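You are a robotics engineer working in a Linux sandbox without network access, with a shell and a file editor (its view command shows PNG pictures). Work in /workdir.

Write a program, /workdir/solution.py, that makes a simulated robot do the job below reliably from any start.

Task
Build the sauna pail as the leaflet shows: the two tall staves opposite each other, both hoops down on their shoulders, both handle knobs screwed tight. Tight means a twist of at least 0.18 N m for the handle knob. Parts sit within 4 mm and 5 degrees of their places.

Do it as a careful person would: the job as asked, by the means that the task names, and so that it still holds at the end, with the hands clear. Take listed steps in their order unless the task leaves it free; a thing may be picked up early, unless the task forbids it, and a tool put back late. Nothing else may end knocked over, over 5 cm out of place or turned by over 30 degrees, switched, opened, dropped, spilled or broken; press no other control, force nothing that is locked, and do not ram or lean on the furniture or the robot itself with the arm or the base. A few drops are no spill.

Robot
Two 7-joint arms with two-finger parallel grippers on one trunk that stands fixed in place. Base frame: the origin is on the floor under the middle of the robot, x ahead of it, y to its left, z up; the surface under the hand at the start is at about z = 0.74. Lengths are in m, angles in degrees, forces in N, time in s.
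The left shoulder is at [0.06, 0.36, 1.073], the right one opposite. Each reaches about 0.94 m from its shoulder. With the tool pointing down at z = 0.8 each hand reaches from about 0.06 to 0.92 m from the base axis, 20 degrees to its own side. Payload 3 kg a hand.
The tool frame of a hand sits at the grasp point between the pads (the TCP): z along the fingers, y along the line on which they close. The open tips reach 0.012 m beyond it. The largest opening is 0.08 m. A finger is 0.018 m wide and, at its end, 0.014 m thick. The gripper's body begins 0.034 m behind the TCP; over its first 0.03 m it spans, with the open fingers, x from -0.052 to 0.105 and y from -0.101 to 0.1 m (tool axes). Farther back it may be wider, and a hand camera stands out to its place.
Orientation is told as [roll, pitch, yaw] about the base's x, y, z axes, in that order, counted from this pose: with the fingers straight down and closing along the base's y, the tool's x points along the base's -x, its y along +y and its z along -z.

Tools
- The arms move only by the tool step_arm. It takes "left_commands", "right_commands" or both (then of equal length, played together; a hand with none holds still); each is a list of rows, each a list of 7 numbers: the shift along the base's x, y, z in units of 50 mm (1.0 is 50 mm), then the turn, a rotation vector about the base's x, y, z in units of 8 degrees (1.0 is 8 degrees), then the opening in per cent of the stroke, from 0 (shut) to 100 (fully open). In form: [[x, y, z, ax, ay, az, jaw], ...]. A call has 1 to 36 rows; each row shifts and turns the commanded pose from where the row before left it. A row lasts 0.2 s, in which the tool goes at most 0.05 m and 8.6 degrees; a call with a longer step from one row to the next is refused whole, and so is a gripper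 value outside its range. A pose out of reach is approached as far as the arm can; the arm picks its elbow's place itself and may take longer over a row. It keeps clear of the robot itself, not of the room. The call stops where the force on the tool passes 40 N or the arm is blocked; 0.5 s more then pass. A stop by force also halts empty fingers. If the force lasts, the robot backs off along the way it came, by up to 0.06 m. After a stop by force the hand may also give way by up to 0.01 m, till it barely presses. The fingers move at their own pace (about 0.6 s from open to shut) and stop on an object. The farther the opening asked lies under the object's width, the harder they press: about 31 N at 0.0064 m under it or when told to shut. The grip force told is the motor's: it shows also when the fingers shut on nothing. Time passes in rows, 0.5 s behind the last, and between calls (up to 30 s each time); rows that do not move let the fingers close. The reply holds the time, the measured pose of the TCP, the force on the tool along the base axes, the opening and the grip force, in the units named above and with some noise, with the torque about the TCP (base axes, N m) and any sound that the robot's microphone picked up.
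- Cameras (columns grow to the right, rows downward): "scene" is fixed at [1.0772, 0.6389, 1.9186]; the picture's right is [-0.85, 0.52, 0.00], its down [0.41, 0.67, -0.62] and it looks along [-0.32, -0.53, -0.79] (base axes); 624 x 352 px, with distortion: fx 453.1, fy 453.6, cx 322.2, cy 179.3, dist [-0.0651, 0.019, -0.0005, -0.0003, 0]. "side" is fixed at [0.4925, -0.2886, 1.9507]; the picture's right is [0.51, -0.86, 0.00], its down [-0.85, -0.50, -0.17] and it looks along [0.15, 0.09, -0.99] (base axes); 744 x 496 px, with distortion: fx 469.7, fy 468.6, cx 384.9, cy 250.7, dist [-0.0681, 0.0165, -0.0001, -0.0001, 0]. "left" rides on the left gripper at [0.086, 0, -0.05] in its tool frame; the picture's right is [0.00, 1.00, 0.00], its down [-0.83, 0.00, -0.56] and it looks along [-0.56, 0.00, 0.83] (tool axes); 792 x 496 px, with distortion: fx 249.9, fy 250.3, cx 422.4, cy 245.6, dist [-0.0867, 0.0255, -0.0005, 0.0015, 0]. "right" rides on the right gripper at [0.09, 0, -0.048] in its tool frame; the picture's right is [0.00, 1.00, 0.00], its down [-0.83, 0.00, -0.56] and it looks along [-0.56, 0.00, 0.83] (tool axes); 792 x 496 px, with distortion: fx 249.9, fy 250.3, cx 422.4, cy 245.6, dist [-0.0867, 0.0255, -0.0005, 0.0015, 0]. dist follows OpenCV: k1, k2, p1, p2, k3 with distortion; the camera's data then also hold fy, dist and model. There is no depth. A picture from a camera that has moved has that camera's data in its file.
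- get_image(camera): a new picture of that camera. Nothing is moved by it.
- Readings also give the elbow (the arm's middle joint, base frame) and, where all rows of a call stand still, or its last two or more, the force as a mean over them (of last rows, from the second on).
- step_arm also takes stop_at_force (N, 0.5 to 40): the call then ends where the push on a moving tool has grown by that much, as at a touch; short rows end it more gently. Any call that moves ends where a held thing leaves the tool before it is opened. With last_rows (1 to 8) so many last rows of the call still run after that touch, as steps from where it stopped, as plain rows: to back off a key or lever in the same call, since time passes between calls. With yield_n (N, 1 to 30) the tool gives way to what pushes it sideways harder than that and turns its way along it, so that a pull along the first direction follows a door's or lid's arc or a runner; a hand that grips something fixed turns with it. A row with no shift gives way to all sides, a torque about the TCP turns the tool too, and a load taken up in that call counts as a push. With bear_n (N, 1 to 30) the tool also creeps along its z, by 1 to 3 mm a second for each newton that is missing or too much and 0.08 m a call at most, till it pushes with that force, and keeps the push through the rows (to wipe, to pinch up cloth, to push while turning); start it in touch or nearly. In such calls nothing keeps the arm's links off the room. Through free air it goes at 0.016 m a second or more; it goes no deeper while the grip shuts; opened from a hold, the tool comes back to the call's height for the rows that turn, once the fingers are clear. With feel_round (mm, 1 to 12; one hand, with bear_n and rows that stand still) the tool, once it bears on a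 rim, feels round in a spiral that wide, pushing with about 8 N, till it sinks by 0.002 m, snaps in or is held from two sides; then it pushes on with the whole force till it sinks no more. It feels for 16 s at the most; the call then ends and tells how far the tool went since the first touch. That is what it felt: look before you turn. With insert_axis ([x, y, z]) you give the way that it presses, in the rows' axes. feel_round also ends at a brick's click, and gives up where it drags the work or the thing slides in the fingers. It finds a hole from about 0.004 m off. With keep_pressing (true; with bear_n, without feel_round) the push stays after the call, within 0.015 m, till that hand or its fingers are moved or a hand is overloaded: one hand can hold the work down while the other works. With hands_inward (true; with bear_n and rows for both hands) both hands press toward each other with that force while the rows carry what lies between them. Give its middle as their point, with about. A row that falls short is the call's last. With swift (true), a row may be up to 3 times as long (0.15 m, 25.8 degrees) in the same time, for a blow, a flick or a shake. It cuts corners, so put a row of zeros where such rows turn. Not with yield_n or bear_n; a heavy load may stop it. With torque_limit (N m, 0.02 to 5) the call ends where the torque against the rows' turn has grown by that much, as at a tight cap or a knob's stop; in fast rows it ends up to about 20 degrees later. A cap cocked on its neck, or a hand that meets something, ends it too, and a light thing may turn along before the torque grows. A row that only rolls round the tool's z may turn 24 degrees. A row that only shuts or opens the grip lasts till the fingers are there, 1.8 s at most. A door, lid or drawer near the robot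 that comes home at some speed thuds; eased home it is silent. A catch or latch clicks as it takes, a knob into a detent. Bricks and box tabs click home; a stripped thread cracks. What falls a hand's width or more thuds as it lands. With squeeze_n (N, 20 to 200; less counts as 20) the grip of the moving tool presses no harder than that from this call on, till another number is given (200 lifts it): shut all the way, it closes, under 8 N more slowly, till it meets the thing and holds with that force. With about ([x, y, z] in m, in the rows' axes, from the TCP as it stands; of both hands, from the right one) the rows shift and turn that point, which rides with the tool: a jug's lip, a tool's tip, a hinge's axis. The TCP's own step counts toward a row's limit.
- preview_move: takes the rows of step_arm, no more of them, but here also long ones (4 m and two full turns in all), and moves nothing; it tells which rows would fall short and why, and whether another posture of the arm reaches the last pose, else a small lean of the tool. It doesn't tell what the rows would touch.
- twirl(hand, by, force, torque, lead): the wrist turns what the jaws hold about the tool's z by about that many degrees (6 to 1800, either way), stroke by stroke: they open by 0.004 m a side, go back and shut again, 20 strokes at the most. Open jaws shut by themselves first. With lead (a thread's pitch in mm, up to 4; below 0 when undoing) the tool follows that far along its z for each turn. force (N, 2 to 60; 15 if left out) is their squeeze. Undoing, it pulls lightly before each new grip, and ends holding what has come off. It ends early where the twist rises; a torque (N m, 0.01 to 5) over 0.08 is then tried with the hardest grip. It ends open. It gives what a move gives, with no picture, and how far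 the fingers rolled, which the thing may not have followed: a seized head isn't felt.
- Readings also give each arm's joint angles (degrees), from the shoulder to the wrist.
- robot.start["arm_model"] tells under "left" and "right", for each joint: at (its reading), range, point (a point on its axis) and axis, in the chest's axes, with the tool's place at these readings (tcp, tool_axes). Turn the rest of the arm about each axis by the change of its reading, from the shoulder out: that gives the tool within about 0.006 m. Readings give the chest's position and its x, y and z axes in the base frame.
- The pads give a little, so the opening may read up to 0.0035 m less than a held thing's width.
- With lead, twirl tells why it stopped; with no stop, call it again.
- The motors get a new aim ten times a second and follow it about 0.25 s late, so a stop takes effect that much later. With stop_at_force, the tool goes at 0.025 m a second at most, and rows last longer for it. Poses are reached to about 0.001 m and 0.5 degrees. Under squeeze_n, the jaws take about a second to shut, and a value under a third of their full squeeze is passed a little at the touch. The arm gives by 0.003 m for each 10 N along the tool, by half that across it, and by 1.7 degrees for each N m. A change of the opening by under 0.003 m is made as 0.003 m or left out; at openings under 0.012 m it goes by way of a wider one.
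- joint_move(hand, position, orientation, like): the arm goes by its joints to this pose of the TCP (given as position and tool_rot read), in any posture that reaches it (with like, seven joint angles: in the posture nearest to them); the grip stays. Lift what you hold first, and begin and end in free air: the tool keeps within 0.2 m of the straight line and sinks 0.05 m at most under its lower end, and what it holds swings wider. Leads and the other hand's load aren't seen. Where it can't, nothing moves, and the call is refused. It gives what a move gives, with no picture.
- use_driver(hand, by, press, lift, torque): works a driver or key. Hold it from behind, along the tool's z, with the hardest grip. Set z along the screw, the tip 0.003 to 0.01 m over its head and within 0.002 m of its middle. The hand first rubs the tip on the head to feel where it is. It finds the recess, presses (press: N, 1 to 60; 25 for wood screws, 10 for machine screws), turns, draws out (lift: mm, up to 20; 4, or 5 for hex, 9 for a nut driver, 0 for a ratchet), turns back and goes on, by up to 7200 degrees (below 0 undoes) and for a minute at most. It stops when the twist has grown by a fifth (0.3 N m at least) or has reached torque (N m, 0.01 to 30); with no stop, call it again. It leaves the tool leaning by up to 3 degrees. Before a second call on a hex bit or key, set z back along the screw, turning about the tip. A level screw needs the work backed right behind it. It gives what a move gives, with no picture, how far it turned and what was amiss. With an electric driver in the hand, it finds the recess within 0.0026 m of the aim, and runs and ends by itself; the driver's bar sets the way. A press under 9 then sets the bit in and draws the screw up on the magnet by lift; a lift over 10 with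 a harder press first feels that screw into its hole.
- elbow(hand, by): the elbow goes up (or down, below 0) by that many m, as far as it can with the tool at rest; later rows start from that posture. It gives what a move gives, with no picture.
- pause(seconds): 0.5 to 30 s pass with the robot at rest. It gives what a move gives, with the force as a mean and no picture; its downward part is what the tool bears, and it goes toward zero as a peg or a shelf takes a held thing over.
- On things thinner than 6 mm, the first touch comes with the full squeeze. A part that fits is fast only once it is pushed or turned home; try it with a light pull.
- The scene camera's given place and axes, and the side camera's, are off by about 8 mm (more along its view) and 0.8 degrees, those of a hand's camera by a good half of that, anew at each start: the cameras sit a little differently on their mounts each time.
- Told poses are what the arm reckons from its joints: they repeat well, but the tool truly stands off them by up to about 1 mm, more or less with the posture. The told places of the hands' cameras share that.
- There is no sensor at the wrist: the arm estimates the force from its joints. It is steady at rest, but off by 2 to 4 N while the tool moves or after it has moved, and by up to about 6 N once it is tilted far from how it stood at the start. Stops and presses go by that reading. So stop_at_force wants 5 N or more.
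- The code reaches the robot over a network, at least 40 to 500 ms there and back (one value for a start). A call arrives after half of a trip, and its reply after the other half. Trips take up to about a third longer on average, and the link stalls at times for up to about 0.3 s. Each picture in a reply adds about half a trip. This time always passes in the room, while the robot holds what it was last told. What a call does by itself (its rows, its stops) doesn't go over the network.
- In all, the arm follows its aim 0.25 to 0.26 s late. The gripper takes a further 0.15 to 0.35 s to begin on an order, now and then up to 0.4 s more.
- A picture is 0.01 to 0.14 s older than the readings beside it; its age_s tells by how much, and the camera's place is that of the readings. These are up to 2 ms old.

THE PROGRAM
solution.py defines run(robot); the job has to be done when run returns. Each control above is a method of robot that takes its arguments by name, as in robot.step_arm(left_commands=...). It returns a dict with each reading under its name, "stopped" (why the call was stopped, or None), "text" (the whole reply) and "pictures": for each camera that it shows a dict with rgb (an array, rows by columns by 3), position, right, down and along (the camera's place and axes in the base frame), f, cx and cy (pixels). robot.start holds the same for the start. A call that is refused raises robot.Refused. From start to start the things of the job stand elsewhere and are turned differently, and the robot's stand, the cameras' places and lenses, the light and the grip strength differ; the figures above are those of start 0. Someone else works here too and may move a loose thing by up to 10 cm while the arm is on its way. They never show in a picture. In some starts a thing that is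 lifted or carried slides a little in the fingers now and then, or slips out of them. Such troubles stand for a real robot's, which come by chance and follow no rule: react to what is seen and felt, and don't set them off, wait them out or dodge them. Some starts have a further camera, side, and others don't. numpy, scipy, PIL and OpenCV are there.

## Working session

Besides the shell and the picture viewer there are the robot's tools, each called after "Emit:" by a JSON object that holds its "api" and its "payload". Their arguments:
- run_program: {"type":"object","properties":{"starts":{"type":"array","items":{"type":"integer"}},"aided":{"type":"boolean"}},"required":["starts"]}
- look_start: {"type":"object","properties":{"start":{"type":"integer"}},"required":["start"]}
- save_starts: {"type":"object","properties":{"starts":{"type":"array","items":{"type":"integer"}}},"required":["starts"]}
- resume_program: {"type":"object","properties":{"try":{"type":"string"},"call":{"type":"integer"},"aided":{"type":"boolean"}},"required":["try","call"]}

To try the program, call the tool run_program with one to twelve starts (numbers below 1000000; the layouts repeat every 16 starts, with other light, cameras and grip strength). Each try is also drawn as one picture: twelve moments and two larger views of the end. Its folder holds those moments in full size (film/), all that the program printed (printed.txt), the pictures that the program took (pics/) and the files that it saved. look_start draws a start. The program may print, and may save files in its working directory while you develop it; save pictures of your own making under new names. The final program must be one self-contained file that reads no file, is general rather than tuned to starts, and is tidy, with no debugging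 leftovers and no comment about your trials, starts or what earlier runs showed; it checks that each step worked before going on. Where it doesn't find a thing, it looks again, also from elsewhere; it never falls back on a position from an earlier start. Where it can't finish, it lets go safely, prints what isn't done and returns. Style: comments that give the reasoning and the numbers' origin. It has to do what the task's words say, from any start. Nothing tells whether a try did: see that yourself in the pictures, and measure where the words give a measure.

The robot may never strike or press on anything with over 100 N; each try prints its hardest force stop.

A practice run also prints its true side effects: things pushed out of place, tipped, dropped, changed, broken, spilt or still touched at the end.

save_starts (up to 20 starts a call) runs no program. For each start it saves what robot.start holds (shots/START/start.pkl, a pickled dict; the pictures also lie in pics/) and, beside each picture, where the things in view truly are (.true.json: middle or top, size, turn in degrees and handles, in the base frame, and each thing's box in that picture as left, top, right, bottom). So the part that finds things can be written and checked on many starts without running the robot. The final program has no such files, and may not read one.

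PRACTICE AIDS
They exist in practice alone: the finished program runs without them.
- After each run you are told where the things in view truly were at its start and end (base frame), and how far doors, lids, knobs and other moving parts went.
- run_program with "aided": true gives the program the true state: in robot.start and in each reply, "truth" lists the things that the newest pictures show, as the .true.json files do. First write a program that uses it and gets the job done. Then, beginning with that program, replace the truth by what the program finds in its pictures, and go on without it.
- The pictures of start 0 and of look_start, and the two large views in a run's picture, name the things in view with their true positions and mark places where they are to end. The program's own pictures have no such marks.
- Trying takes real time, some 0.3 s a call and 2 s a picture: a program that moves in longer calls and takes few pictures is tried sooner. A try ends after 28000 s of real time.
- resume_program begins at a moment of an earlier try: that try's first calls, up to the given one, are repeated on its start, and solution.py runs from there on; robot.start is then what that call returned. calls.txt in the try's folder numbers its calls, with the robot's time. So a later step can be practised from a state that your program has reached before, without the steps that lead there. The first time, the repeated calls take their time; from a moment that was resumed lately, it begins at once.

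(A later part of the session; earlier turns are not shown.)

```bash
cd /workdir; wc -l dev/src/*.py; cat dev/src/10_geometry.py dev/src/20_kit.py
```

```text
  230 dev/src/10_geometry.py
   85 dev/src/20_kit.py
  262 dev/src/30_vision.py
  164 dev/src/40_arm.py
  328 dev/src/50_bench.py
  448 dev/src/60_job.py
    4 dev/src/90_run.py
 1521 total
import itertools
from collections import namedtuple

import cv2
import numpy as np
from scipy.spatial import ConvexHull
from scipy.spatial.transform import Rotation

# ------------------------------------------------------------------ frames
# Poses are 4 x 4 matrices in the base frame, lengths in m, angles in degrees.

UP = np.array([0.0, 0.0, 1.0])
FINGERS_DOWN = np.diag([-1.0, 1.0, -1.0, 1.0])  # the tool's axes at zero roll, pitch and yaw


def frame(position=(0, 0, 0), yaw=0.0, pitch=0.0, roll=0.0):
    pose = np.eye(4)
    pose[:3, :3] = Rotation.from_euler("xyz", [roll, pitch, yaw], degrees=True).as_matrix()
    pose[:3, 3] = position
    return pose


def tool(position, yaw=0.0, lean=0.0, roll=0.0):
    """A tool pose. It leans about the closing line; below 0 the camera's side is the low one."""
    return frame(position, yaw, lean, roll) @ FINGERS_DOWN


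def tool_angles(pose):
    """Yaw, lean and roll, as tool() takes them."""
    return Rotation.from_matrix((pose @ FINGERS_DOWN)[:3, :3]).as_euler("xyz", degrees=True)[::-1]


def inverse(pose):
    back = np.eye(4)
    back[:3, :3] = pose[:3, :3].T
    back[:3, 3] = -pose[:3, :3].T @ pose[:3, 3]
    return back


def carry(pose, points):
    return np.asarray(points, float) @ pose[:3, :3].T + pose[:3, 3]


def shifted(pose, by):
    pose = pose.copy()
    pose[:3, 3] += by
    return pose


def placed(pose, position):
    return shifted(pose, position - pose[:3, 3])


def twist(step):
    """The pose of a small step: a shift in m, then a rotation vector in radians."""
    pose = np.eye(4)
    pose[:3, :3] = Rotation.from_rotvec(step[3:]).as_matrix()
    pose[:3, 3] = step[:3]
    return pose


def unit(vectors):
    return vectors / (np.linalg.norm(vectors, axis=-1, keepdims=True) + 1e-12)


def heading(angle):
    return np.array([np.cos(np.radians(angle)), np.sin(np.radians(angle)), 0.0])


def bearing(vector):
    return np.degrees(np.arctan2(vector[1], vector[0]))


def wrap(angle, period=360.0):
    return (angle + period / 2) % period - period / 2


def yaw_of(pose):
    return bearing(pose[:3, 0])


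def tilt_of(pose):
    return np.degrees(np.arccos(np.clip(pose[2, 2], -1, 1)))


def apart(a, b):
    """Distance and angle between two poses."""
    turn = Rotation.from_matrix(a[:3, :3] @ b[:3, :3].T).magnitude()
    return np.linalg.norm(a[:3, 3] - b[:3, 3]), np.degrees(turn)


# ------------------------------------------------------------------ solids
# One model of each thing serves both to find it in pictures and to keep clear of it.

def prism(outline, low, high):
    return [(x, y, z) for x, y in outline for z in (low, high)]


def box(xs, ys, zs):
    return list(itertools.product(xs, ys, zs))


def circle(radius, count=48, x=0.0, y=0.0):
    return [(x + radius * c, y + radius * s) for c, s, _ in map(heading, np.arange(count) * 360 / count)]


class Shape:
    """A union of convex solids, each given by its corners. Holes are (anticlockwise outline,
    height) on a face that looks up; only their rims are modelled."""

    def __init__(self, solids, holes=(), spacing=0.004):
        self.solids = [np.array(corners, float) for corners in solids]
        planes, edges = [], []
        for corners in self.solids:
            hull = ConvexHull(corners)
            _, first = np.unique(np.round(hull.equations, 5) + 0.0, axis=0, return_index=True)
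            planes.append(hull.equations[first])
            for face, others in enumerate(hull.neighbors):
                for k, other in enumerate(others):
                    sides = hull.equations[[face, other], :3]
                    if face < other and sides[0] @ sides[1] < 0.9999:
                        edges.append((*corners[np.delete(hull.simplices[face], k)], *sides, False))
        for outline, z in holes:
            rim = np.c_[outline, np.full(len(outline), z)]
            for a, b in zip(rim, np.roll(rim, -1, axis=0)):
                edges.append((a, b, UP, unit(np.cross(UP, b - a)), True))
        samples = []
        for a, b, one, two, hole in edges:
            count = max(1, round(np.linalg.norm(b - a) / spacing))
            samples += [np.r_[a + (b - a) * (k + 0.5) / count, unit(b - a), one, two, hole]
                        for k in range(count)]
        samples = np.array(samples)
        self.points, self.tangents, self.one, self.two = (samples[:, k:k + 3] for k in (0, 3, 6, 9))
        self.hole = samples[:, 12] > 0
        self.planes = np.vstack(planes).astype(np.float32)
        self.starts = np.cumsum([0] + [len(p) for p in planes[:-1]])
        self.corners = np.vstack(self.solids)
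        self.low, self.high = self.corners.min(axis=0), self.corners.max(axis=0)
        self.box = np.array(box(*zip(self.low, self.high)))
        dense = np.vstack([self.corners, self.points])
        self.skin = dense[np.unique(np.round(dense / 0.004), axis=0, return_index=True)[1]]

    def distance(self, points):
        """How far each point lies outside; a lower bound, and exact in front of a face."""
        beyond = points.astype(np.float32) @ self.planes[:, :3].T + self.planes[:, 3]
        return np.maximum.reduceat(beyond, self.starts, axis=1).min(axis=1)

    def nearest(self, points, within):
        points = points[((points > self.low - within) & (points < self.high + within)).all(axis=1)]
        return min(within, float(self.distance(points).min())) if len(points) else within

    def first_hit(self, origin, rays):
        """The multiple of each ray at which it meets the shape; infinite where it passes by."""
        hits = np.full(len(rays), np.inf)
        ends = (np.array([self.low, self.high]) - origin)[:, None] / np.where(rays == 0, 1e-9, rays)
        near = ends.min(axis=0).max(axis=1) <= ends.max(axis=0).min(axis=1)
        rate = (rays[near] @ self.planes[:, :3].T).astype(np.float32)
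        rate[rate == 0] = 1e-9
        at = -(self.planes[:, :3] @ origin + self.planes[:, 3]).astype(np.float32) / rate
        enter = np.maximum.reduceat(np.where(rate < 0, at, -np.inf), self.starts, axis=1)
        leave = np.minimum.reduceat(np.where(rate > 0, at, np.inf), self.starts, axis=1)
        hits[near] = np.where((enter < leave) & (enter > 0), enter, np.inf).min(axis=1)
        return hits


class Place:
    """A pose that counts from a parent, if it has one: a thing to sit in or on, or a hand."""

    def __init__(self, local, parent=None):
        self.local, self.parent = local, parent

    @property
    def pose(self):
        return self.local if self.parent is None else self.parent.pose @ self.local

    @pose.setter
    def pose(self, pose):
        local = pose.copy() if self.parent is None else inverse(self.parent.pose) @ pose
        local[:3, :3] = Rotation.from_matrix(local[:3, :3]).as_matrix()  # or rounding errors would build up
        self.local = local

    @property
    def position(self):
        return self.pose[:3, 3]


class Thing(Place):
    def __init__(self, name, shape, local, parent=None):
        super().__init__(local, parent)
        self.name, self.shape = name, shape

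    @property
    def place(self):
        return Place(self.local, self.parent)

    @place.setter
    def place(self, place):
        self.local, self.parent = place.local, place.parent

    def excess(self, seat):
        """How far its highest-standing corner is over where it would be on the seat."""
        return (carry(self.pose, self.shape.corners) - carry(seat.pose, self.shape.corners))[:, 2].max()


class Room:
    """Some things as they stand now, to try many poses against."""

    def __init__(self, things):
        self.things = list(things)
        self.poses = [thing.pose for thing in self.things]
        boxes = np.array([carry(p, t.shape.box) for t, p in zip(self.things, self.poses)]).reshape(-1, 8, 3)
        self.low, self.high = boxes.min(axis=1), boxes.max(axis=1)

    def gaps(self, bodies, within=0.03):
        """For each thing, the free space to the nearest of the (shape, pose) pairs, up to `within`."""
        gaps = np.full(len(self.things), within)
        for shape, pose in bodies:
            corners = carry(pose, shape.corners)
            near = (self.low - within < corners.max(axis=0)) & (self.high + within > corners.min(axis=0))
            for k in np.flatnonzero(near.all(axis=1)):
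                other, between = self.things[k].shape, inverse(self.poses[k]) @ pose
                gaps[k] = min(gaps[k], other.nearest(carry(between, shape.skin), within),
                              shape.nearest(carry(inverse(between), other.skin), within))
        return gaps

    def first_hit(self, origin, rays):
        hits = np.full(len(rays), np.inf)
        for thing, pose in zip(self.things, self.poses):
            hits = np.minimum(hits, thing.shape.first_hit(carry(inverse(pose), origin), rays @ pose[:3, :3]))
        return hits


# ------------------------------------------------------------------ the kit
# The parts' own dimensions, measured on close pictures of them; good to about 0.5 mm.

TABLE = 0.74
TABLE_TOP = np.array([(0.52, -0.85), (1.1, 0.45)])  # its near right and far left corner
BOTTOM_HEIGHT = 0.028
SLOT_RADIUS = 0.0795  # of the twelve slots, and so of the tenons, studs and the bar's holes
TENON = 0.020
SHOULDERS, STAVE_HEIGHT, NECK_HEIGHT, STUD_HEIGHT = (0.0305, 0.0905), 0.125, 0.195, 0.218  # above the tenon
RACK_HEIGHT, RACK_ROWS, RACK_PITCH = 0.027, 0.066, 0.053
LINER_RADIUS, LINER_HEIGHT = 0.071, 0.139
BAR_HEIGHT, KNOB_HEIGHT = 0.014, 0.020


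def stave_shape(tall):
    """The origin is where the tenon meets the body; x points out of the pail."""

    def section(radius, z):
        # A twelfth of the ring, less 0.6 mm a side, flat on the inside.
        half = 15 - np.degrees(0.0006 / radius)
        arc = [radius * heading(a) + [-SLOT_RADIUS, 0, z] for a in np.linspace(-half, half, 5)]
        return arc + box([-0.0054], (-0.0194, 0.0194), [z])

    def step(radius, low, high, chamfer):
        return section(radius, low) + section(radius, high - 1.8 * chamfer) + section(radius - chamfer, high)

    tenon = box((-0.0046, 0.0046), (-0.0127, 0.0127), (0.001, 0.0034 - TENON)) + box((-0.003, 0.003), (-0.011, 0.011), [-TENON])
    body = [step(0.0945, 0, SHOULDERS[0], 0.001), step(0.0902, 0.028, SHOULDERS[1], 0.001), step(0.0862, 0.088, STAVE_HEIGHT, 0.0032)]
    return Shape([tenon] + body + NECK.solids * tall)


def tube(radius, wall, height, count):
    outer, inner = circle(radius, count), circle(radius - wall, count)
    return [prism([outer[k - 1], outer[k], inner[k - 1], inner[k]], 0, height) for k in range(count)]


def hoop_shape(radius, height):
    """The two ears lie along x."""
    ears = [box((s * (radius - 0.001), s * (radius + 0.018)), (-0.0068, 0.0068), (0, height)) for s in (-1, 1)]
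    return Shape(tube(radius, 0.002, height, 48) + ears, spacing=0.006)


def knob_shape():
    """Three pairs of lobes, one of them along x, on a brass collar."""
    solids = [prism(circle(0.009, 16), 0, 0.0065)]
    for axis in (0, 60, 120):
        solids.append([0.009 * heading(axis + end) + radius * heading(axis + end + a) + z * UP
                       for end in (0, 180) for a in range(-75, 76, 30)
                       for radius, z in ((0.0062, 0.0062), (0.0062, 0.0181), (0.0043, KNOB_HEIGHT))])
    return Shape(solids, [(circle(0.0034, 16), KNOB_HEIGHT)])


SLOTS = [frame(SLOT_RADIUS * heading(30 * k) + BOTTOM_HEIGHT * UP, 30 * k) for k in range(12)]
RACK_SLOTS = [frame((row * RACK_ROWS, (k - 2.5) * RACK_PITCH, RACK_HEIGHT)) for row in (0.5, -0.5) for k in range(6)]
SLOT_OUTLINE = [(0.0049, -0.0134, 0), (0.0049, 0.0134, 0), (-0.0049, 0.0134, 0), (-0.0049, -0.0134, 0)]

NECK = Shape([box((-0.0054, 0.0046), (-0.0166, 0.0166), [0.119]) + box((-0.0054, 0.0046), (-0.0126, 0.0126), [NECK_HEIGHT]),
              prism(circle(0.003, 10), NECK_HEIGHT - 0.001, STUD_HEIGHT - 0.001) + prism(circle(0.0022, 10), NECK_HEIGHT, STUD_HEIGHT)])
SHORT, TALL = stave_shape(False), stave_shape(True)
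BOTTOM = Shape([prism(circle(0.095, 72), 0, BOTTOM_HEIGHT)],
               [(carry(slot, SLOT_OUTLINE)[:, :2], BOTTOM_HEIGHT) for slot in SLOTS])
RACK = Shape([box((-0.0513, 0.0513), (-0.1588, 0.1588), (0, RACK_HEIGHT))],
             [(carry(slot, SLOT_OUTLINE)[:, :2], RACK_HEIGHT) for slot in RACK_SLOTS], spacing=0.006)
WIDE_HOOP, NARROW_HOOP = hoop_shape(0.093, 0.024), hoop_shape(0.089, 0.014)
LINER = Shape(tube(LINER_RADIUS, 0.003, LINER_HEIGHT, 36) + [prism(circle(0.069, 12), 0, 0.003)], spacing=0.008)
BAR = Shape([box((-0.097, 0.097), (-0.013, 0.013), (0, BAR_HEIGHT))],
            [(circle(0.0041, 16, x), BAR_HEIGHT) for x in (-SLOT_RADIUS, SLOT_RADIUS)])
KNOB = knob_shape()

# The hand in its tool frame, after the robot's description and the hands' pictures of each other.
HAND = Shape([box((-0.020, 0.020), (-0.102, 0.102), [-0.035]) + box((-0.032, 0.032), (-0.102, 0.102), (-0.085, -0.1)),
              box((-0.053, -0.02), (-0.018, 0.018), (-0.047, -0.085)),  # plug
              box([0.025], (-0.008, 0.008), (-0.08, -0.1)) + box([0.085], (-0.008, 0.008), (-0.062, -0.082)),  # stalk
              [(x, y, z) for x, z in ((0.074, -0.062), (0.096, -0.044), (0.112, -0.066), (0.09, -0.085))
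               for y in (-0.013, 0.013)],  # camera
              prism(circle(0.045, 12), -0.1, -0.155),  # flange
              prism(circle(0.03, 8, -0.048, -0.048) + circle(0.04, 8), -0.108, -0.14)], spacing=0.006)
# One finger, with its pad's face at y = 0.
FINGER = Shape([box((-0.009, 0.009), (0, 0.009), [0.0115]) + box((-0.009, 0.009), (0, 0.014), (0.004, -0.011)),
                box((-0.009, 0.009), (0.007, 0.015), [-0.002]) + box((-0.0105, 0.0105), (0.002, 0.028), [-0.036])])
# Round the wrist's centre: x points to the flange, or to the elbow; y is the axis of joint 6.
WRIST = Shape([box((-0.05, 0.135), (-0.055, 0.055), (-0.056, 0.082))], spacing=0.02)
FOREARM = Shape([box((-0.055, 0.38), (-0.06, 0.13), (-0.055, 0.055))], spacing=0.02)
```

```bash
cd /workdir; cat dev/src/30_vision.py
```

```text
# ------------------------------------------------------------------ vision
# Things are found roughly by their colour against the blue table, then exactly by laying their
# model's outline on the edges in the pictures.

class View:
    """One picture of a hand's camera."""

    def __init__(self, picture, arm):
        self.arm, self.lens = arm, picture
        self.told, self.tool = camera_pose(picture), arm.pose
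        self.hand = [Thing("hand", shape, pose) for shape, pose in arm.hand_bodies(arm.pose, arm.width)]
        self.rgb = cv2.GaussianBlur(picture["rgb"].astype(np.float32), (0, 0), 0.7)
        self.carved = None

    @property
    def pose(self):
        return self.told @ self.arm.mount

    def project(self, points):
        """Pixels (column, row) of points in the base frame, by OpenCV's lens model."""
        local = carry(inverse(self.pose), points)
        x, y = np.moveaxis(np.clip(local[..., :2] / np.maximum(local[..., 2:], 1e-3), -3, 3), -1, 0)
        k1, k2, p1, p2, k3 = self.lens["dist"]
        r2 = x * x + y * y
        gain = 1 + r2 * (k1 + r2 * (k2 + r2 * k3))
        return np.stack([self.lens["f"] * (x * gain + 2 * p1 * x * y + p2 * (r2 + 2 * x * x)) + self.lens["cx"],
                         self.lens["fy"] * (y * gain + 2 * p2 * x * y + p1 * (r2 + 2 * y * y)) + self.lens["cy"]], -1)

    def shows(self, points):
        """Which points are in the picture, short of its border and of the gripper's body, which
        fills the last tenth of the rows."""
        pixels = self.project(points)
        rows, columns = self.rgb.shape[:2]
        ahead = carry(inverse(self.pose), points)[..., 2] > 0.02
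        return ahead & (pixels > 6).all(axis=-1) & (pixels < (columns - 6, rows - 6)).all(axis=-1)

    def outline(self, group, things):
        """The visible samples of the group's outlines and hole rims: point, tangent, outward
        direction, and what lies beyond (TABLE_BEYOND...)."""
        eye, found = self.pose[:3, 3], []
        for thing in group:
            shape, pose = thing.shape, self.pose_of(thing)
            rays = shape.points - carry(inverse(pose), eye)
            front = [(rays * side).sum(axis=1) < 0 for side in (shape.one, shape.two)]
            keep = np.where(shape.hole, front[0], front[0] != front[1])
            outward = unit(np.cross(shape.tangents, rays))
            outward *= np.sign((outward * (shape.one + shape.two)).sum(axis=1))[:, None]
            outward[shape.hole] = shape.two[shape.hole]
            kind = np.where(shape.hole, HOLE_BEYOND, LIGHT_BEYOND if shape is LINER else TABLE_BEYOND)
            found.append(np.c_[carry(pose, shape.points), shape.tangents @ pose[:3, :3].T, outward @ pose[:3, :3].T, kind][keep])
        found = np.vstack(found)
        found = found[self.shows(found[:, :3])]
        # Rays that pass beside a sample tell whether it is hidden and what it stands against, then
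        # whether it borders on a mere crack, and last whether it only just peeps out from behind something.
        others = [t for t in things if t not in group]
        for among, aside, least in ((things, 0.0006, 0.006), (things, 0.0025, 0.006), (others, -0.002, -0.001)):
            room = Room([Thing(t.name, t.shape, self.pose_of(t)) for t in among] + self.hand)
            rays, hole = found[:, :3] + aside * found[:, 6:9] - eye, found[:, 9] == HOLE_BEYOND
            beyond = (room.first_hit(eye, rays) - 1) * np.linalg.norm(rays, axis=1)
            if aside > 0:
                landing = eye[:2] + rays[:, :2] * (TABLE - eye[2]) / np.minimum(rays[:, 2:], -1e-6)
                free = np.isinf(beyond) & ((landing > TABLE_TOP[0]) & (landing < TABLE_TOP[1])).all(axis=1)
                found[~(free | hole), 9] = THING_BEYOND
            found = found[beyond > np.where(hole, -0.001, least)]
        # An edge that is seen end on gets no more say than the pixels that it covers.
        found = found[np.unique(self.project(found[:, :3]) // 2, axis=0, return_index=True)[1]]
        return found[:, :3], found[:, 3:6], found[:, 6:9], found[:, 9].astype(int)

    def pose_of(self, thing):
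        """Where a thing is in this picture: a held one has moved on with the hand since."""
        return self.tool @ thing.local if thing.parent is self.arm else thing.pose

    def edges(self, points, tangents, outward, kind, reach):
        """Seeks the edge within `reach` across each sample. Gives how far off it lies (px), how
        the sample's pixel follows its point (px per m), and the edge's contrast."""
        pixels = self.project(points)
        along = unit(self.project(points + 1e-4 * tangents) - pixels)
        across = np.c_[-along[:, 1], along[:, 0]]
        slope = np.stack([((self.project(points + step) - pixels) * across).sum(axis=1)
                          for step in 1e-4 * np.eye(3)], axis=1) / 1e-4
        sense = np.sign((slope * outward).sum(axis=1))[:, None]
        across, slope = across * sense, slope * sense
        step = np.maximum(np.linalg.norm(slope, axis=1) * reach, 2.0) / 10
        offsets = step[:, None] * np.arange(-11, 12)
        half = np.maximum(step, 1.0)[:, None]
        inner, outer = (sample(self.rgb, pixels[:, None] + (offsets + s * half)[..., None] * across[:, None])
                        for s in (-1, 1))
        change = outer - inner
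        # From wood to the table the colour turns bluer, which it doesn't to a shaded face.
        # A hole is simply darker, and whatever lies round the black liner is lighter or bluer.
        light = np.linalg.norm(inner[..., ::2], axis=2).mean(axis=1, keepdims=True) + 10
        bluer = (outer[..., 2] * inner[..., 0] - inner[..., 2] * outer[..., 0]) / light + 0.1 * change[..., 2]
        contrast = np.choose(kind[:, None], [bluer, -0.5 * change[..., 0], 0.3 * np.linalg.norm(change, axis=2),
                                             change.mean(axis=2) + np.abs(change[..., 2] - change[..., 0])])
        middle = contrast[:, 1:-1]
        peaks = (middle >= contrast[:, :-2]) & (middle > contrast[:, 2:])
        best = np.argmax(peaks * middle * np.exp(-0.005 * np.arange(-10, 11) ** 2), axis=1)
        each = np.arange(len(best))
        a, b, c = (contrast[each, best + k] for k in range(3))
        off = step * (best - 10 + np.clip(0.5 * (a - c) / np.minimum(a - 2 * b + c, -1e-6), -0.5, 0.5))
        return off, slope, b * peaks[each, best]

    def materials(self):
        """Per pixel, from 0 to 1: not the table (or hidden by the hand), wood or copper, black."""
        if self.carved is None:
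            # The table is the bluest thing at its height; its colour takes out the camera's cast.
            spots = np.dstack([GRID, np.full(GRID.shape[:2], TABLE)])[::8, ::8]
            red, _, blue = sample(self.rgb, self.project(spots))[self.shows(spots)].T + 5
            ratio = np.percentile(blue / red, 80)
            light = np.median(blue[blue / red > 0.95 * ratio])
            red, blue = self.rgb[..., 0] * ratio / 1.36, self.rgb[..., 2]
            hue = (blue - red) / (blue + red + 20)  # 0.14 on the table, 0 on grey, under -0.15 on wood
            warm, dark = np.clip((-0.06 - hue) / 0.1, 0, 1), np.clip((0.55 - blue / light) / 0.15, 0, 1)
            solid, black = np.maximum(np.clip((0.08 - hue) / 0.05, 0, 1), dark), dark * (1 - warm)
            self.carved = cv2.dilate(np.dstack([solid, warm, black]).astype(np.float32), np.ones((3, 3)))
            for part in self.hand:
                corners = carry(part.pose, part.shape.skin)
                corners = self.project(corners[self.shows(corners)]).astype(np.int32)
                if len(corners):
                    hull = cv2.convexHull(corners)
                    cv2.fillConvexPoly(self.carved, hull, (1, 0, 0))
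                    cv2.polylines(self.carved, [hull], True, (1, 0, 0), 15)
        return self.carved


TABLE_BEYOND, HOLE_BEYOND, THING_BEYOND, LIGHT_BEYOND = range(4)
WARM, BLACK = 1, 2
FAINT = 5.0  # grey levels; the cameras' grain stays under this


def camera_pose(picture):
    pose = frame(picture["position"])
    pose[:3, :3] = Rotation.from_matrix(np.array([picture[k] for k in ("right", "down", "along")]).T).as_matrix()
    return pose


def sample(image, pixels, outside=0):
    pixels = pixels.astype(np.float32)
    return cv2.remap(image, pixels[..., 0], pixels[..., 1], cv2.INTER_LINEAR, borderValue=outside)


def spread(shift, turn):
    """How far a pose may be off, as one standard deviation: three shifts in mm, three turns in degrees."""
    return np.r_[np.array(shift) / 1000, np.radians(turn)]


STANDING = spread((10, 10, 0.5), (0.1, 0.1, 10))
MOUNT = spread((8, 8, 8), (0.5, 0.5, 0.5))  # after the robot's description


def fit(thing, views, things, freedom=STANDING, reach=0.004, pivot=None, calibrate=False):
    """Moves the thing, with what rests on it, till its outline lies on the pictures' edges. It turns
    about the pivot (else its own origin). With `calibrate` the camera's mount is fitted too."""
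    group = [t for t in things if thing in (t, t.parent)]
    pivot = thing.pose if pivot is None else pivot
    scale = np.r_[freedom, MOUNT if calibrate else []]
    total = np.zeros(len(scale))

    def levers(points, slope, about):
        return np.c_[slope @ about[:3, :3], np.cross(points - about[:3, 3], slope) @ about[:3, :3]]

    for now in np.geomspace(reach, 0.001, 3 + int(reach / 0.002)):
        rows, offs, weights, widths = [], [], [], []
        for view in views:
            points, tangents, outward, kind = view.outline(group, things)
            if len(points):
                off, slope, contrast = view.edges(points, tangents, outward, kind, now)
                rows.append(np.c_[levers(points, slope, pivot), -levers(points, slope, view.pose)][:, :len(scale)])
                offs.append(off)
                weights.append(np.clip(contrast / FAINT - 1, 0, 1) * np.where(kind == THING_BEYOND, 0.4, 1))
                widths.append(np.maximum(0.5, np.linalg.norm(slope, axis=1) * now / 4))
        if not rows:
            return
        rows, offs, weights, widths = (np.concatenate(a) for a in (rows, offs, weights, widths))
        rows = rows * scale
        # Neighbouring samples share their errors: all count as no more than 80 independent ones.
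        weights = weights * min(1, 80 * len(views) / (weights.sum() + 1e-9))
        step = np.zeros(len(scale))
        for _ in range(12):
            weighted = rows.T * (weights / (widths ** 2 + (offs - rows @ step) ** 2))  # Cauchy's weights
            step = np.linalg.solve(weighted @ rows + np.eye(len(scale)), weighted @ offs - total)
        total += step
        step = step * scale
        thing.pose = pivot @ twist(step[:6]) @ inverse(pivot) @ thing.pose
        pivot = pivot @ twist(step[:6])
        if calibrate:
            views[0].arm.mount = views[0].arm.mount @ twist(step[6:])


def match(group, views, things):
    """The share of the group's visible outline that has an edge on it, and the number of samples.
    Edges against other things count less, as they may be faint, or be the other thing's."""
    good = count = 0
    for view in views:
        points, tangents, outward, kind = view.outline(group, things)
        if len(points):
            off, slope, contrast = view.edges(points, tangents, outward, kind, 0.002)
            weights = np.where(kind == THING_BEYOND, 0.25, 1)
            near = np.abs(off) < np.maximum(1.5, 0.0012 * np.linalg.norm(slope, axis=1))
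            good += weights @ (near & (contrast > 1.5 * FAINT))
            count += weights.sum()
    return good / max(count, 1), count


CELL = 0.002
GRID = np.stack(np.meshgrid(np.arange(0.35, 1.1, CELL), np.arange(-0.85, 0.55, CELL), indexing="ij"), axis=-1)


def filled(views, points, material):
    """For each point, how surely no picture shows the table through it, and how surely it is then
    filled by that material."""
    solid, like = 1.0, 0.0
    for view in views:
        values = sample(view.materials(), np.where(view.shows(points)[..., None], view.project(points), -9), (1, 0, 0))
        solid, like = np.minimum(solid, values[..., 0]), np.maximum(like, values[..., material])
    return solid, solid * like


def candidates(group, views, material, yaws, others, count=4):
    """The likeliest poses of a group on the table, as it would stand if turned by one of the yaws
    and shifted. Two level cuts through it are matched against what the pictures leave filled."""
    origin = group[0].position * (1, 1, 0)
    corners = np.vstack([carry(t.pose, t.shape.corners) for t in group]) - origin
    size = int(np.linalg.norm(corners[:, :2], axis=1).max() / CELL) + 9
    patch = CELL * (np.moveaxis(np.indices((2 * size + 1,) * 2), 0, -1) - size)
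    shadow = np.zeros(patch.shape[:2], np.uint8)
    for thing in group:
        for solid in thing.shape.solids:
            cells = np.round((carry(thing.pose, solid) - origin)[:, 1::-1] / CELL + size).astype(np.int32)
            cv2.fillConvexPoly(shadow, cv2.convexHull(cells), 1)
    away = cv2.distanceTransform(1 - shadow, cv2.DIST_L2, 3) * CELL
    ring = (away > 0.004) & (away < 0.014)
    scores, pairs = 0, []
    for share in (0.3, 0.9):
        z = TABLE + share * (corners[:, 2].max() - TABLE)
        points = np.dstack([GRID, np.full(GRID.shape[:2], z)])
        cut = inside(group, np.dstack([patch, np.full(patch.shape[:2], z)]) + origin, 0.0012)
        solid, like = filled(views, points, material) * ~inside(others, points, 0.003)
        pairs += [(like, cut / cut.sum()), (solid, ring / -ring.sum())]
    for seen, template in pairs:
        turned = (cv2.warpAffine(template, cv2.getRotationMatrix2D((size, size), yaw, 1), template.shape) for yaw in yaws)
        scores = scores + np.array([cv2.filter2D(seen.astype(np.float32), -1, t) for t in turned])
    best, poses = scores.max(axis=0), []
    for _ in range(count):
        cell = np.unravel_index(best.argmax(), best.shape)
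        if best[cell] < 0.2:  # a perfect match makes 2
            break
        poses.append(frame((*GRID[cell], 0), yaws[scores[:, cell[0], cell[1]].argmax()]) @ shifted(group[0].pose, -origin))
        best[np.linalg.norm(GRID - GRID[cell], axis=2) < 0.025] = 0
    return poses


def inside(things, points, margin):
    flat, found = points.reshape(-1, 3), np.zeros(points[..., 0].size, bool)
    for thing in things:
        local = carry(inverse(thing.pose), flat)
        near = ((local > thing.shape.low - margin) & (local < thing.shape.high + margin)).all(axis=1)
        if near.any():
            found[near] |= thing.shape.distance(local[near]) < margin
    return found.reshape(points.shape[:-1])
```

```bash
cd /workdir; cat dev/src/40_arm.py
```

```text
# ------------------------------------------------------------------ the arms

class Trouble(Exception):
    """A step did not go as it should."""


class Lost(Trouble):
    def __init__(self, arm):
        super().__init__(f"the {arm.held.name} is not in the fingers")
        self.arm = arm


Posture = namedtuple("Posture", "last_joint swivel stretch elbow bodies")
# Lengths of a row, which lasts 0.2 s. The arm stops 0.25 s late and gives 3 mm for each 10 N,
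# so at the NEAR pace even a rigid thing met by surprise takes less than 100 N.
FREE, NEAR, FINE = 0.04, 0.014, 0.005
ROW_TURN = 8.0
STROKE = 0.08


class Arm:
    def __init__(self, robot, name):
        self.robot, self.name = robot, name
        self.held = self.grip = None
        self.grasp = None  # the held thing's pose in the tool frame, as it was taken or as it last slid
        self.in_sight = False  # whether the last picture agreed with that
        self.source = self.target = None  # the held thing's places: where it was, where it is to go
        self.opening = STROKE
        self.calibrated = False
        self.mount = np.eye(4)  # how the camera truly sits, counted from its told place
        self.read(robot.start)
        self.camera = inverse(self.pose) @ camera_pose(robot.start["pictures"][name])

        model = robot.start["arm_model"][name]
        chest = frame(robot.start["chest position"])
        chest[:3, :3] = np.transpose(robot.start["chest axes"])
        points, axes = np.array(model["point"]), np.array(model["axis"])
        tool_axes = np.array(model["tool_axes"])
        shoulder, elbow, wrist = points[[0, 3, 4]]
        self.shoulder = carry(chest, shoulder)
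        self.upper_arm, self.forearm = np.linalg.norm(elbow - shoulder), np.linalg.norm(wrist - elbow)
        self.crook = np.arccos(abs(axes[4] @ unit(elbow - wrist)))  # the elbow lies off the forearm's axis
        # Where the wrist's centre lies in the tool frame, for each value of the last joint.
        self.sense = np.sign(axes[6] @ tool_axes[2])
        self.last_joint = np.arange(model["range"][6][0] + 5, model["range"][6][1] - 4, 2.0)
        turns = np.outer(-self.sense * (self.last_joint - model["at"][6]), UP)
        self.wrists = Rotation.from_rotvec(turns, degrees=True).apply(tool_axes @ (wrist - model["tcp"]))

    def read(self, reply):
        roll, pitch, yaw = reply[self.name + "_tool_rot"]
        self.pose = tool(reply[self.name + "_position"], yaw, pitch, roll)
        self.width = reply[self.name + "_gripper_width"]
        self.twist = reply[self.name + "_moment"][2]
        self.joints = reply[self.name + "_joint angles"]
        self.elbow = np.array(reply[self.name + "_elbow"])
        return reply

    @property
    def position(self):
        return self.pose[:3, 3]

    def posture(self, pose, last_joint=None):
        """How the arm would stand for this tool pose with the elbow as high as it can be, or None.
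        Where either end of the last joint's range would do, it keeps to the one nearer the given value."""
        back = -pose[:3, 2]
        wrist = carry(pose, self.wrists)
        inward = unit((self.wrists * (1, 1, 0)) @ pose[:3, :3].T)
        stretch = np.linalg.norm(self.shoulder - wrist, axis=1)
        home = unit(self.shoulder - wrist)
        corner = np.arccos(np.clip((stretch ** 2 + self.forearm ** 2 - self.upper_arm ** 2)
                                   / (2 * stretch * self.forearm), -1, 1))
        # The forearm's axis lies on a cone round the line to the shoulder, and square to joint 6.
        a, b = (home * inward).sum(axis=1), home @ back
        meet = np.cos(corner + self.crook) / np.hypot(a, b)
        rise = np.arctan2(b, a) + np.arccos(np.clip(meet, -1, 1))
        axis = np.cos(rise)[:, None] * inward + np.sin(rise)[:, None] * back
        bulge, top = (unit(v - (v * home).sum(axis=1)[:, None] * home) for v in (axis, UP))
        swivel = np.degrees(np.arccos(np.clip((bulge * top).sum(axis=1), -1, 1)))
        # 7 mm short of the straight arm; joint 6 ends at a rise of -89 and 123 degrees.
        valid = (stretch < self.upper_arm + self.forearm - 0.007) & (meet < 0.995) & (rise > -1.4) & (rise < 2.0)
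        valid &= swivel < 60
        if not valid.any():
            return None
        detour = 0 if last_joint is None else 0.2 * np.abs(self.last_joint - last_joint)
        k = np.argmin(np.where(valid, swivel + detour, np.inf))
        hinge = np.cross(back, -inward[k])
        links = []
        for shape, x in ((WRIST, -inward[k]), (FOREARM, axis[k])):
            link = frame(wrist[k])
            link[:3, :3] = np.array([x, hinge, np.cross(x, hinge)]).T
            links.append((shape, link))
        elbow = wrist[k] + self.forearm * (np.cos(corner[k]) * home[k] + np.sin(corner[k]) * bulge[k])
        return Posture(self.last_joint[k], swivel[k], stretch[k], elbow, links)

    @staticmethod
    def hand_bodies(pose, opening):
        return [(HAND, pose)] + [(FINGER, pose @ frame(yaw=side) @ frame((0, opening / 2, 0))) for side in (0, 180)]

    def line(self, start, end, last_joint, pace, turn=ROW_TURN):
        """Poses along a straight line, turning the way round that the last joint has room for."""
        first, change = tool_angles(start), wrap(tool_angles(end) - tool_angles(start))
        posture = self.posture(end, last_joint)
        if posture is not None:
            change[0] += 360 * round((self.sense * (last_joint - posture.last_joint) - change[0]) / 360)
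        shift = end[:3, 3] - start[:3, 3]
        count = int(max(np.linalg.norm(shift) / pace, np.linalg.norm(change) / turn)) + 1
        # It sets off and arrives gently, since the arm lags behind its aim and would cut corners.
        steps = np.array([0.3, 0.7] + [1] * max(0, count - 2) + [0.7, 0.3] if count > 1 else [0.5, 0.5])
        poses = [tool(start[:3, 3] + shift * s, *(first + change * s)) for s in np.cumsum(steps) / steps.sum()]
        return poses, last_joint if posture is None else posture.last_joint

    def rows(self, legs):
        """Rows for step_arm through (pose, pace) pairs."""
        rows, pose, last_joint = [], self.pose, self.joints[6]
        jaw = 100 * self.opening / STROKE
        for end, pace in legs:
            if np.allclose(end, pose, atol=1e-4):
                continue
            poses, last_joint = self.line(pose, end, last_joint, pace)
            for after in poses:
                turn = Rotation.from_matrix(after[:3, :3] @ pose[:3, :3].T).as_rotvec(degrees=True)
                rows.append([*map(float, (after[:3, 3] - pose[:3, 3]) / 0.05), *map(float, turn / 8), jaw])
                pose = after
        return rows

    def step(self, rows, **options):
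        """Plays the rows and tells why they stopped short, if they did."""
        for k in range(0, len(rows), 36):
            reply = self.read(self.robot.step_arm(**{self.name + "_commands": rows[k:k + 36]}, **options))
            if self.held is not None and (self.dropped or "left the tool" in str(reply["stopped"])):
                raise Lost(self)
            if reply["stopped"]:
                return reply["stopped"]
        return None

    def still(self, count):
        return [[0] * 6 + [100 * self.opening / STROKE]] * count

    def go(self, *legs, rest=0):
        """A move through free air."""
        stopped = self.step(self.rows(legs) + self.still(rest))
        if stopped:
            raise Trouble(f"the {self.name} arm was stopped: {stopped}")
        if apart(self.pose, legs[-1][0])[0] > 0.008:
            raise Trouble(f"the {self.name} arm fell short")

    def touch(self, *poses, force=8):
        """A slow move that ends early on contact: as a rule at twice the force reading's error."""
        self.step(self.rows([(pose, FINE) for pose in poses]), stop_at_force=force)

    @property
    def dropped(self):
        return self.held is not None and self.width < 0.001  # half the thinnest wall

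    def set_opening(self, opening):
        self.opening = opening
        self.step(self.still(2))

    def look(self):
        picture = self.robot.get_image(camera=self.name)["pictures"][self.name]
        self.pose = camera_pose(picture) @ inverse(self.camera)  # the newest reading of the tool
        return View(picture, self)
```

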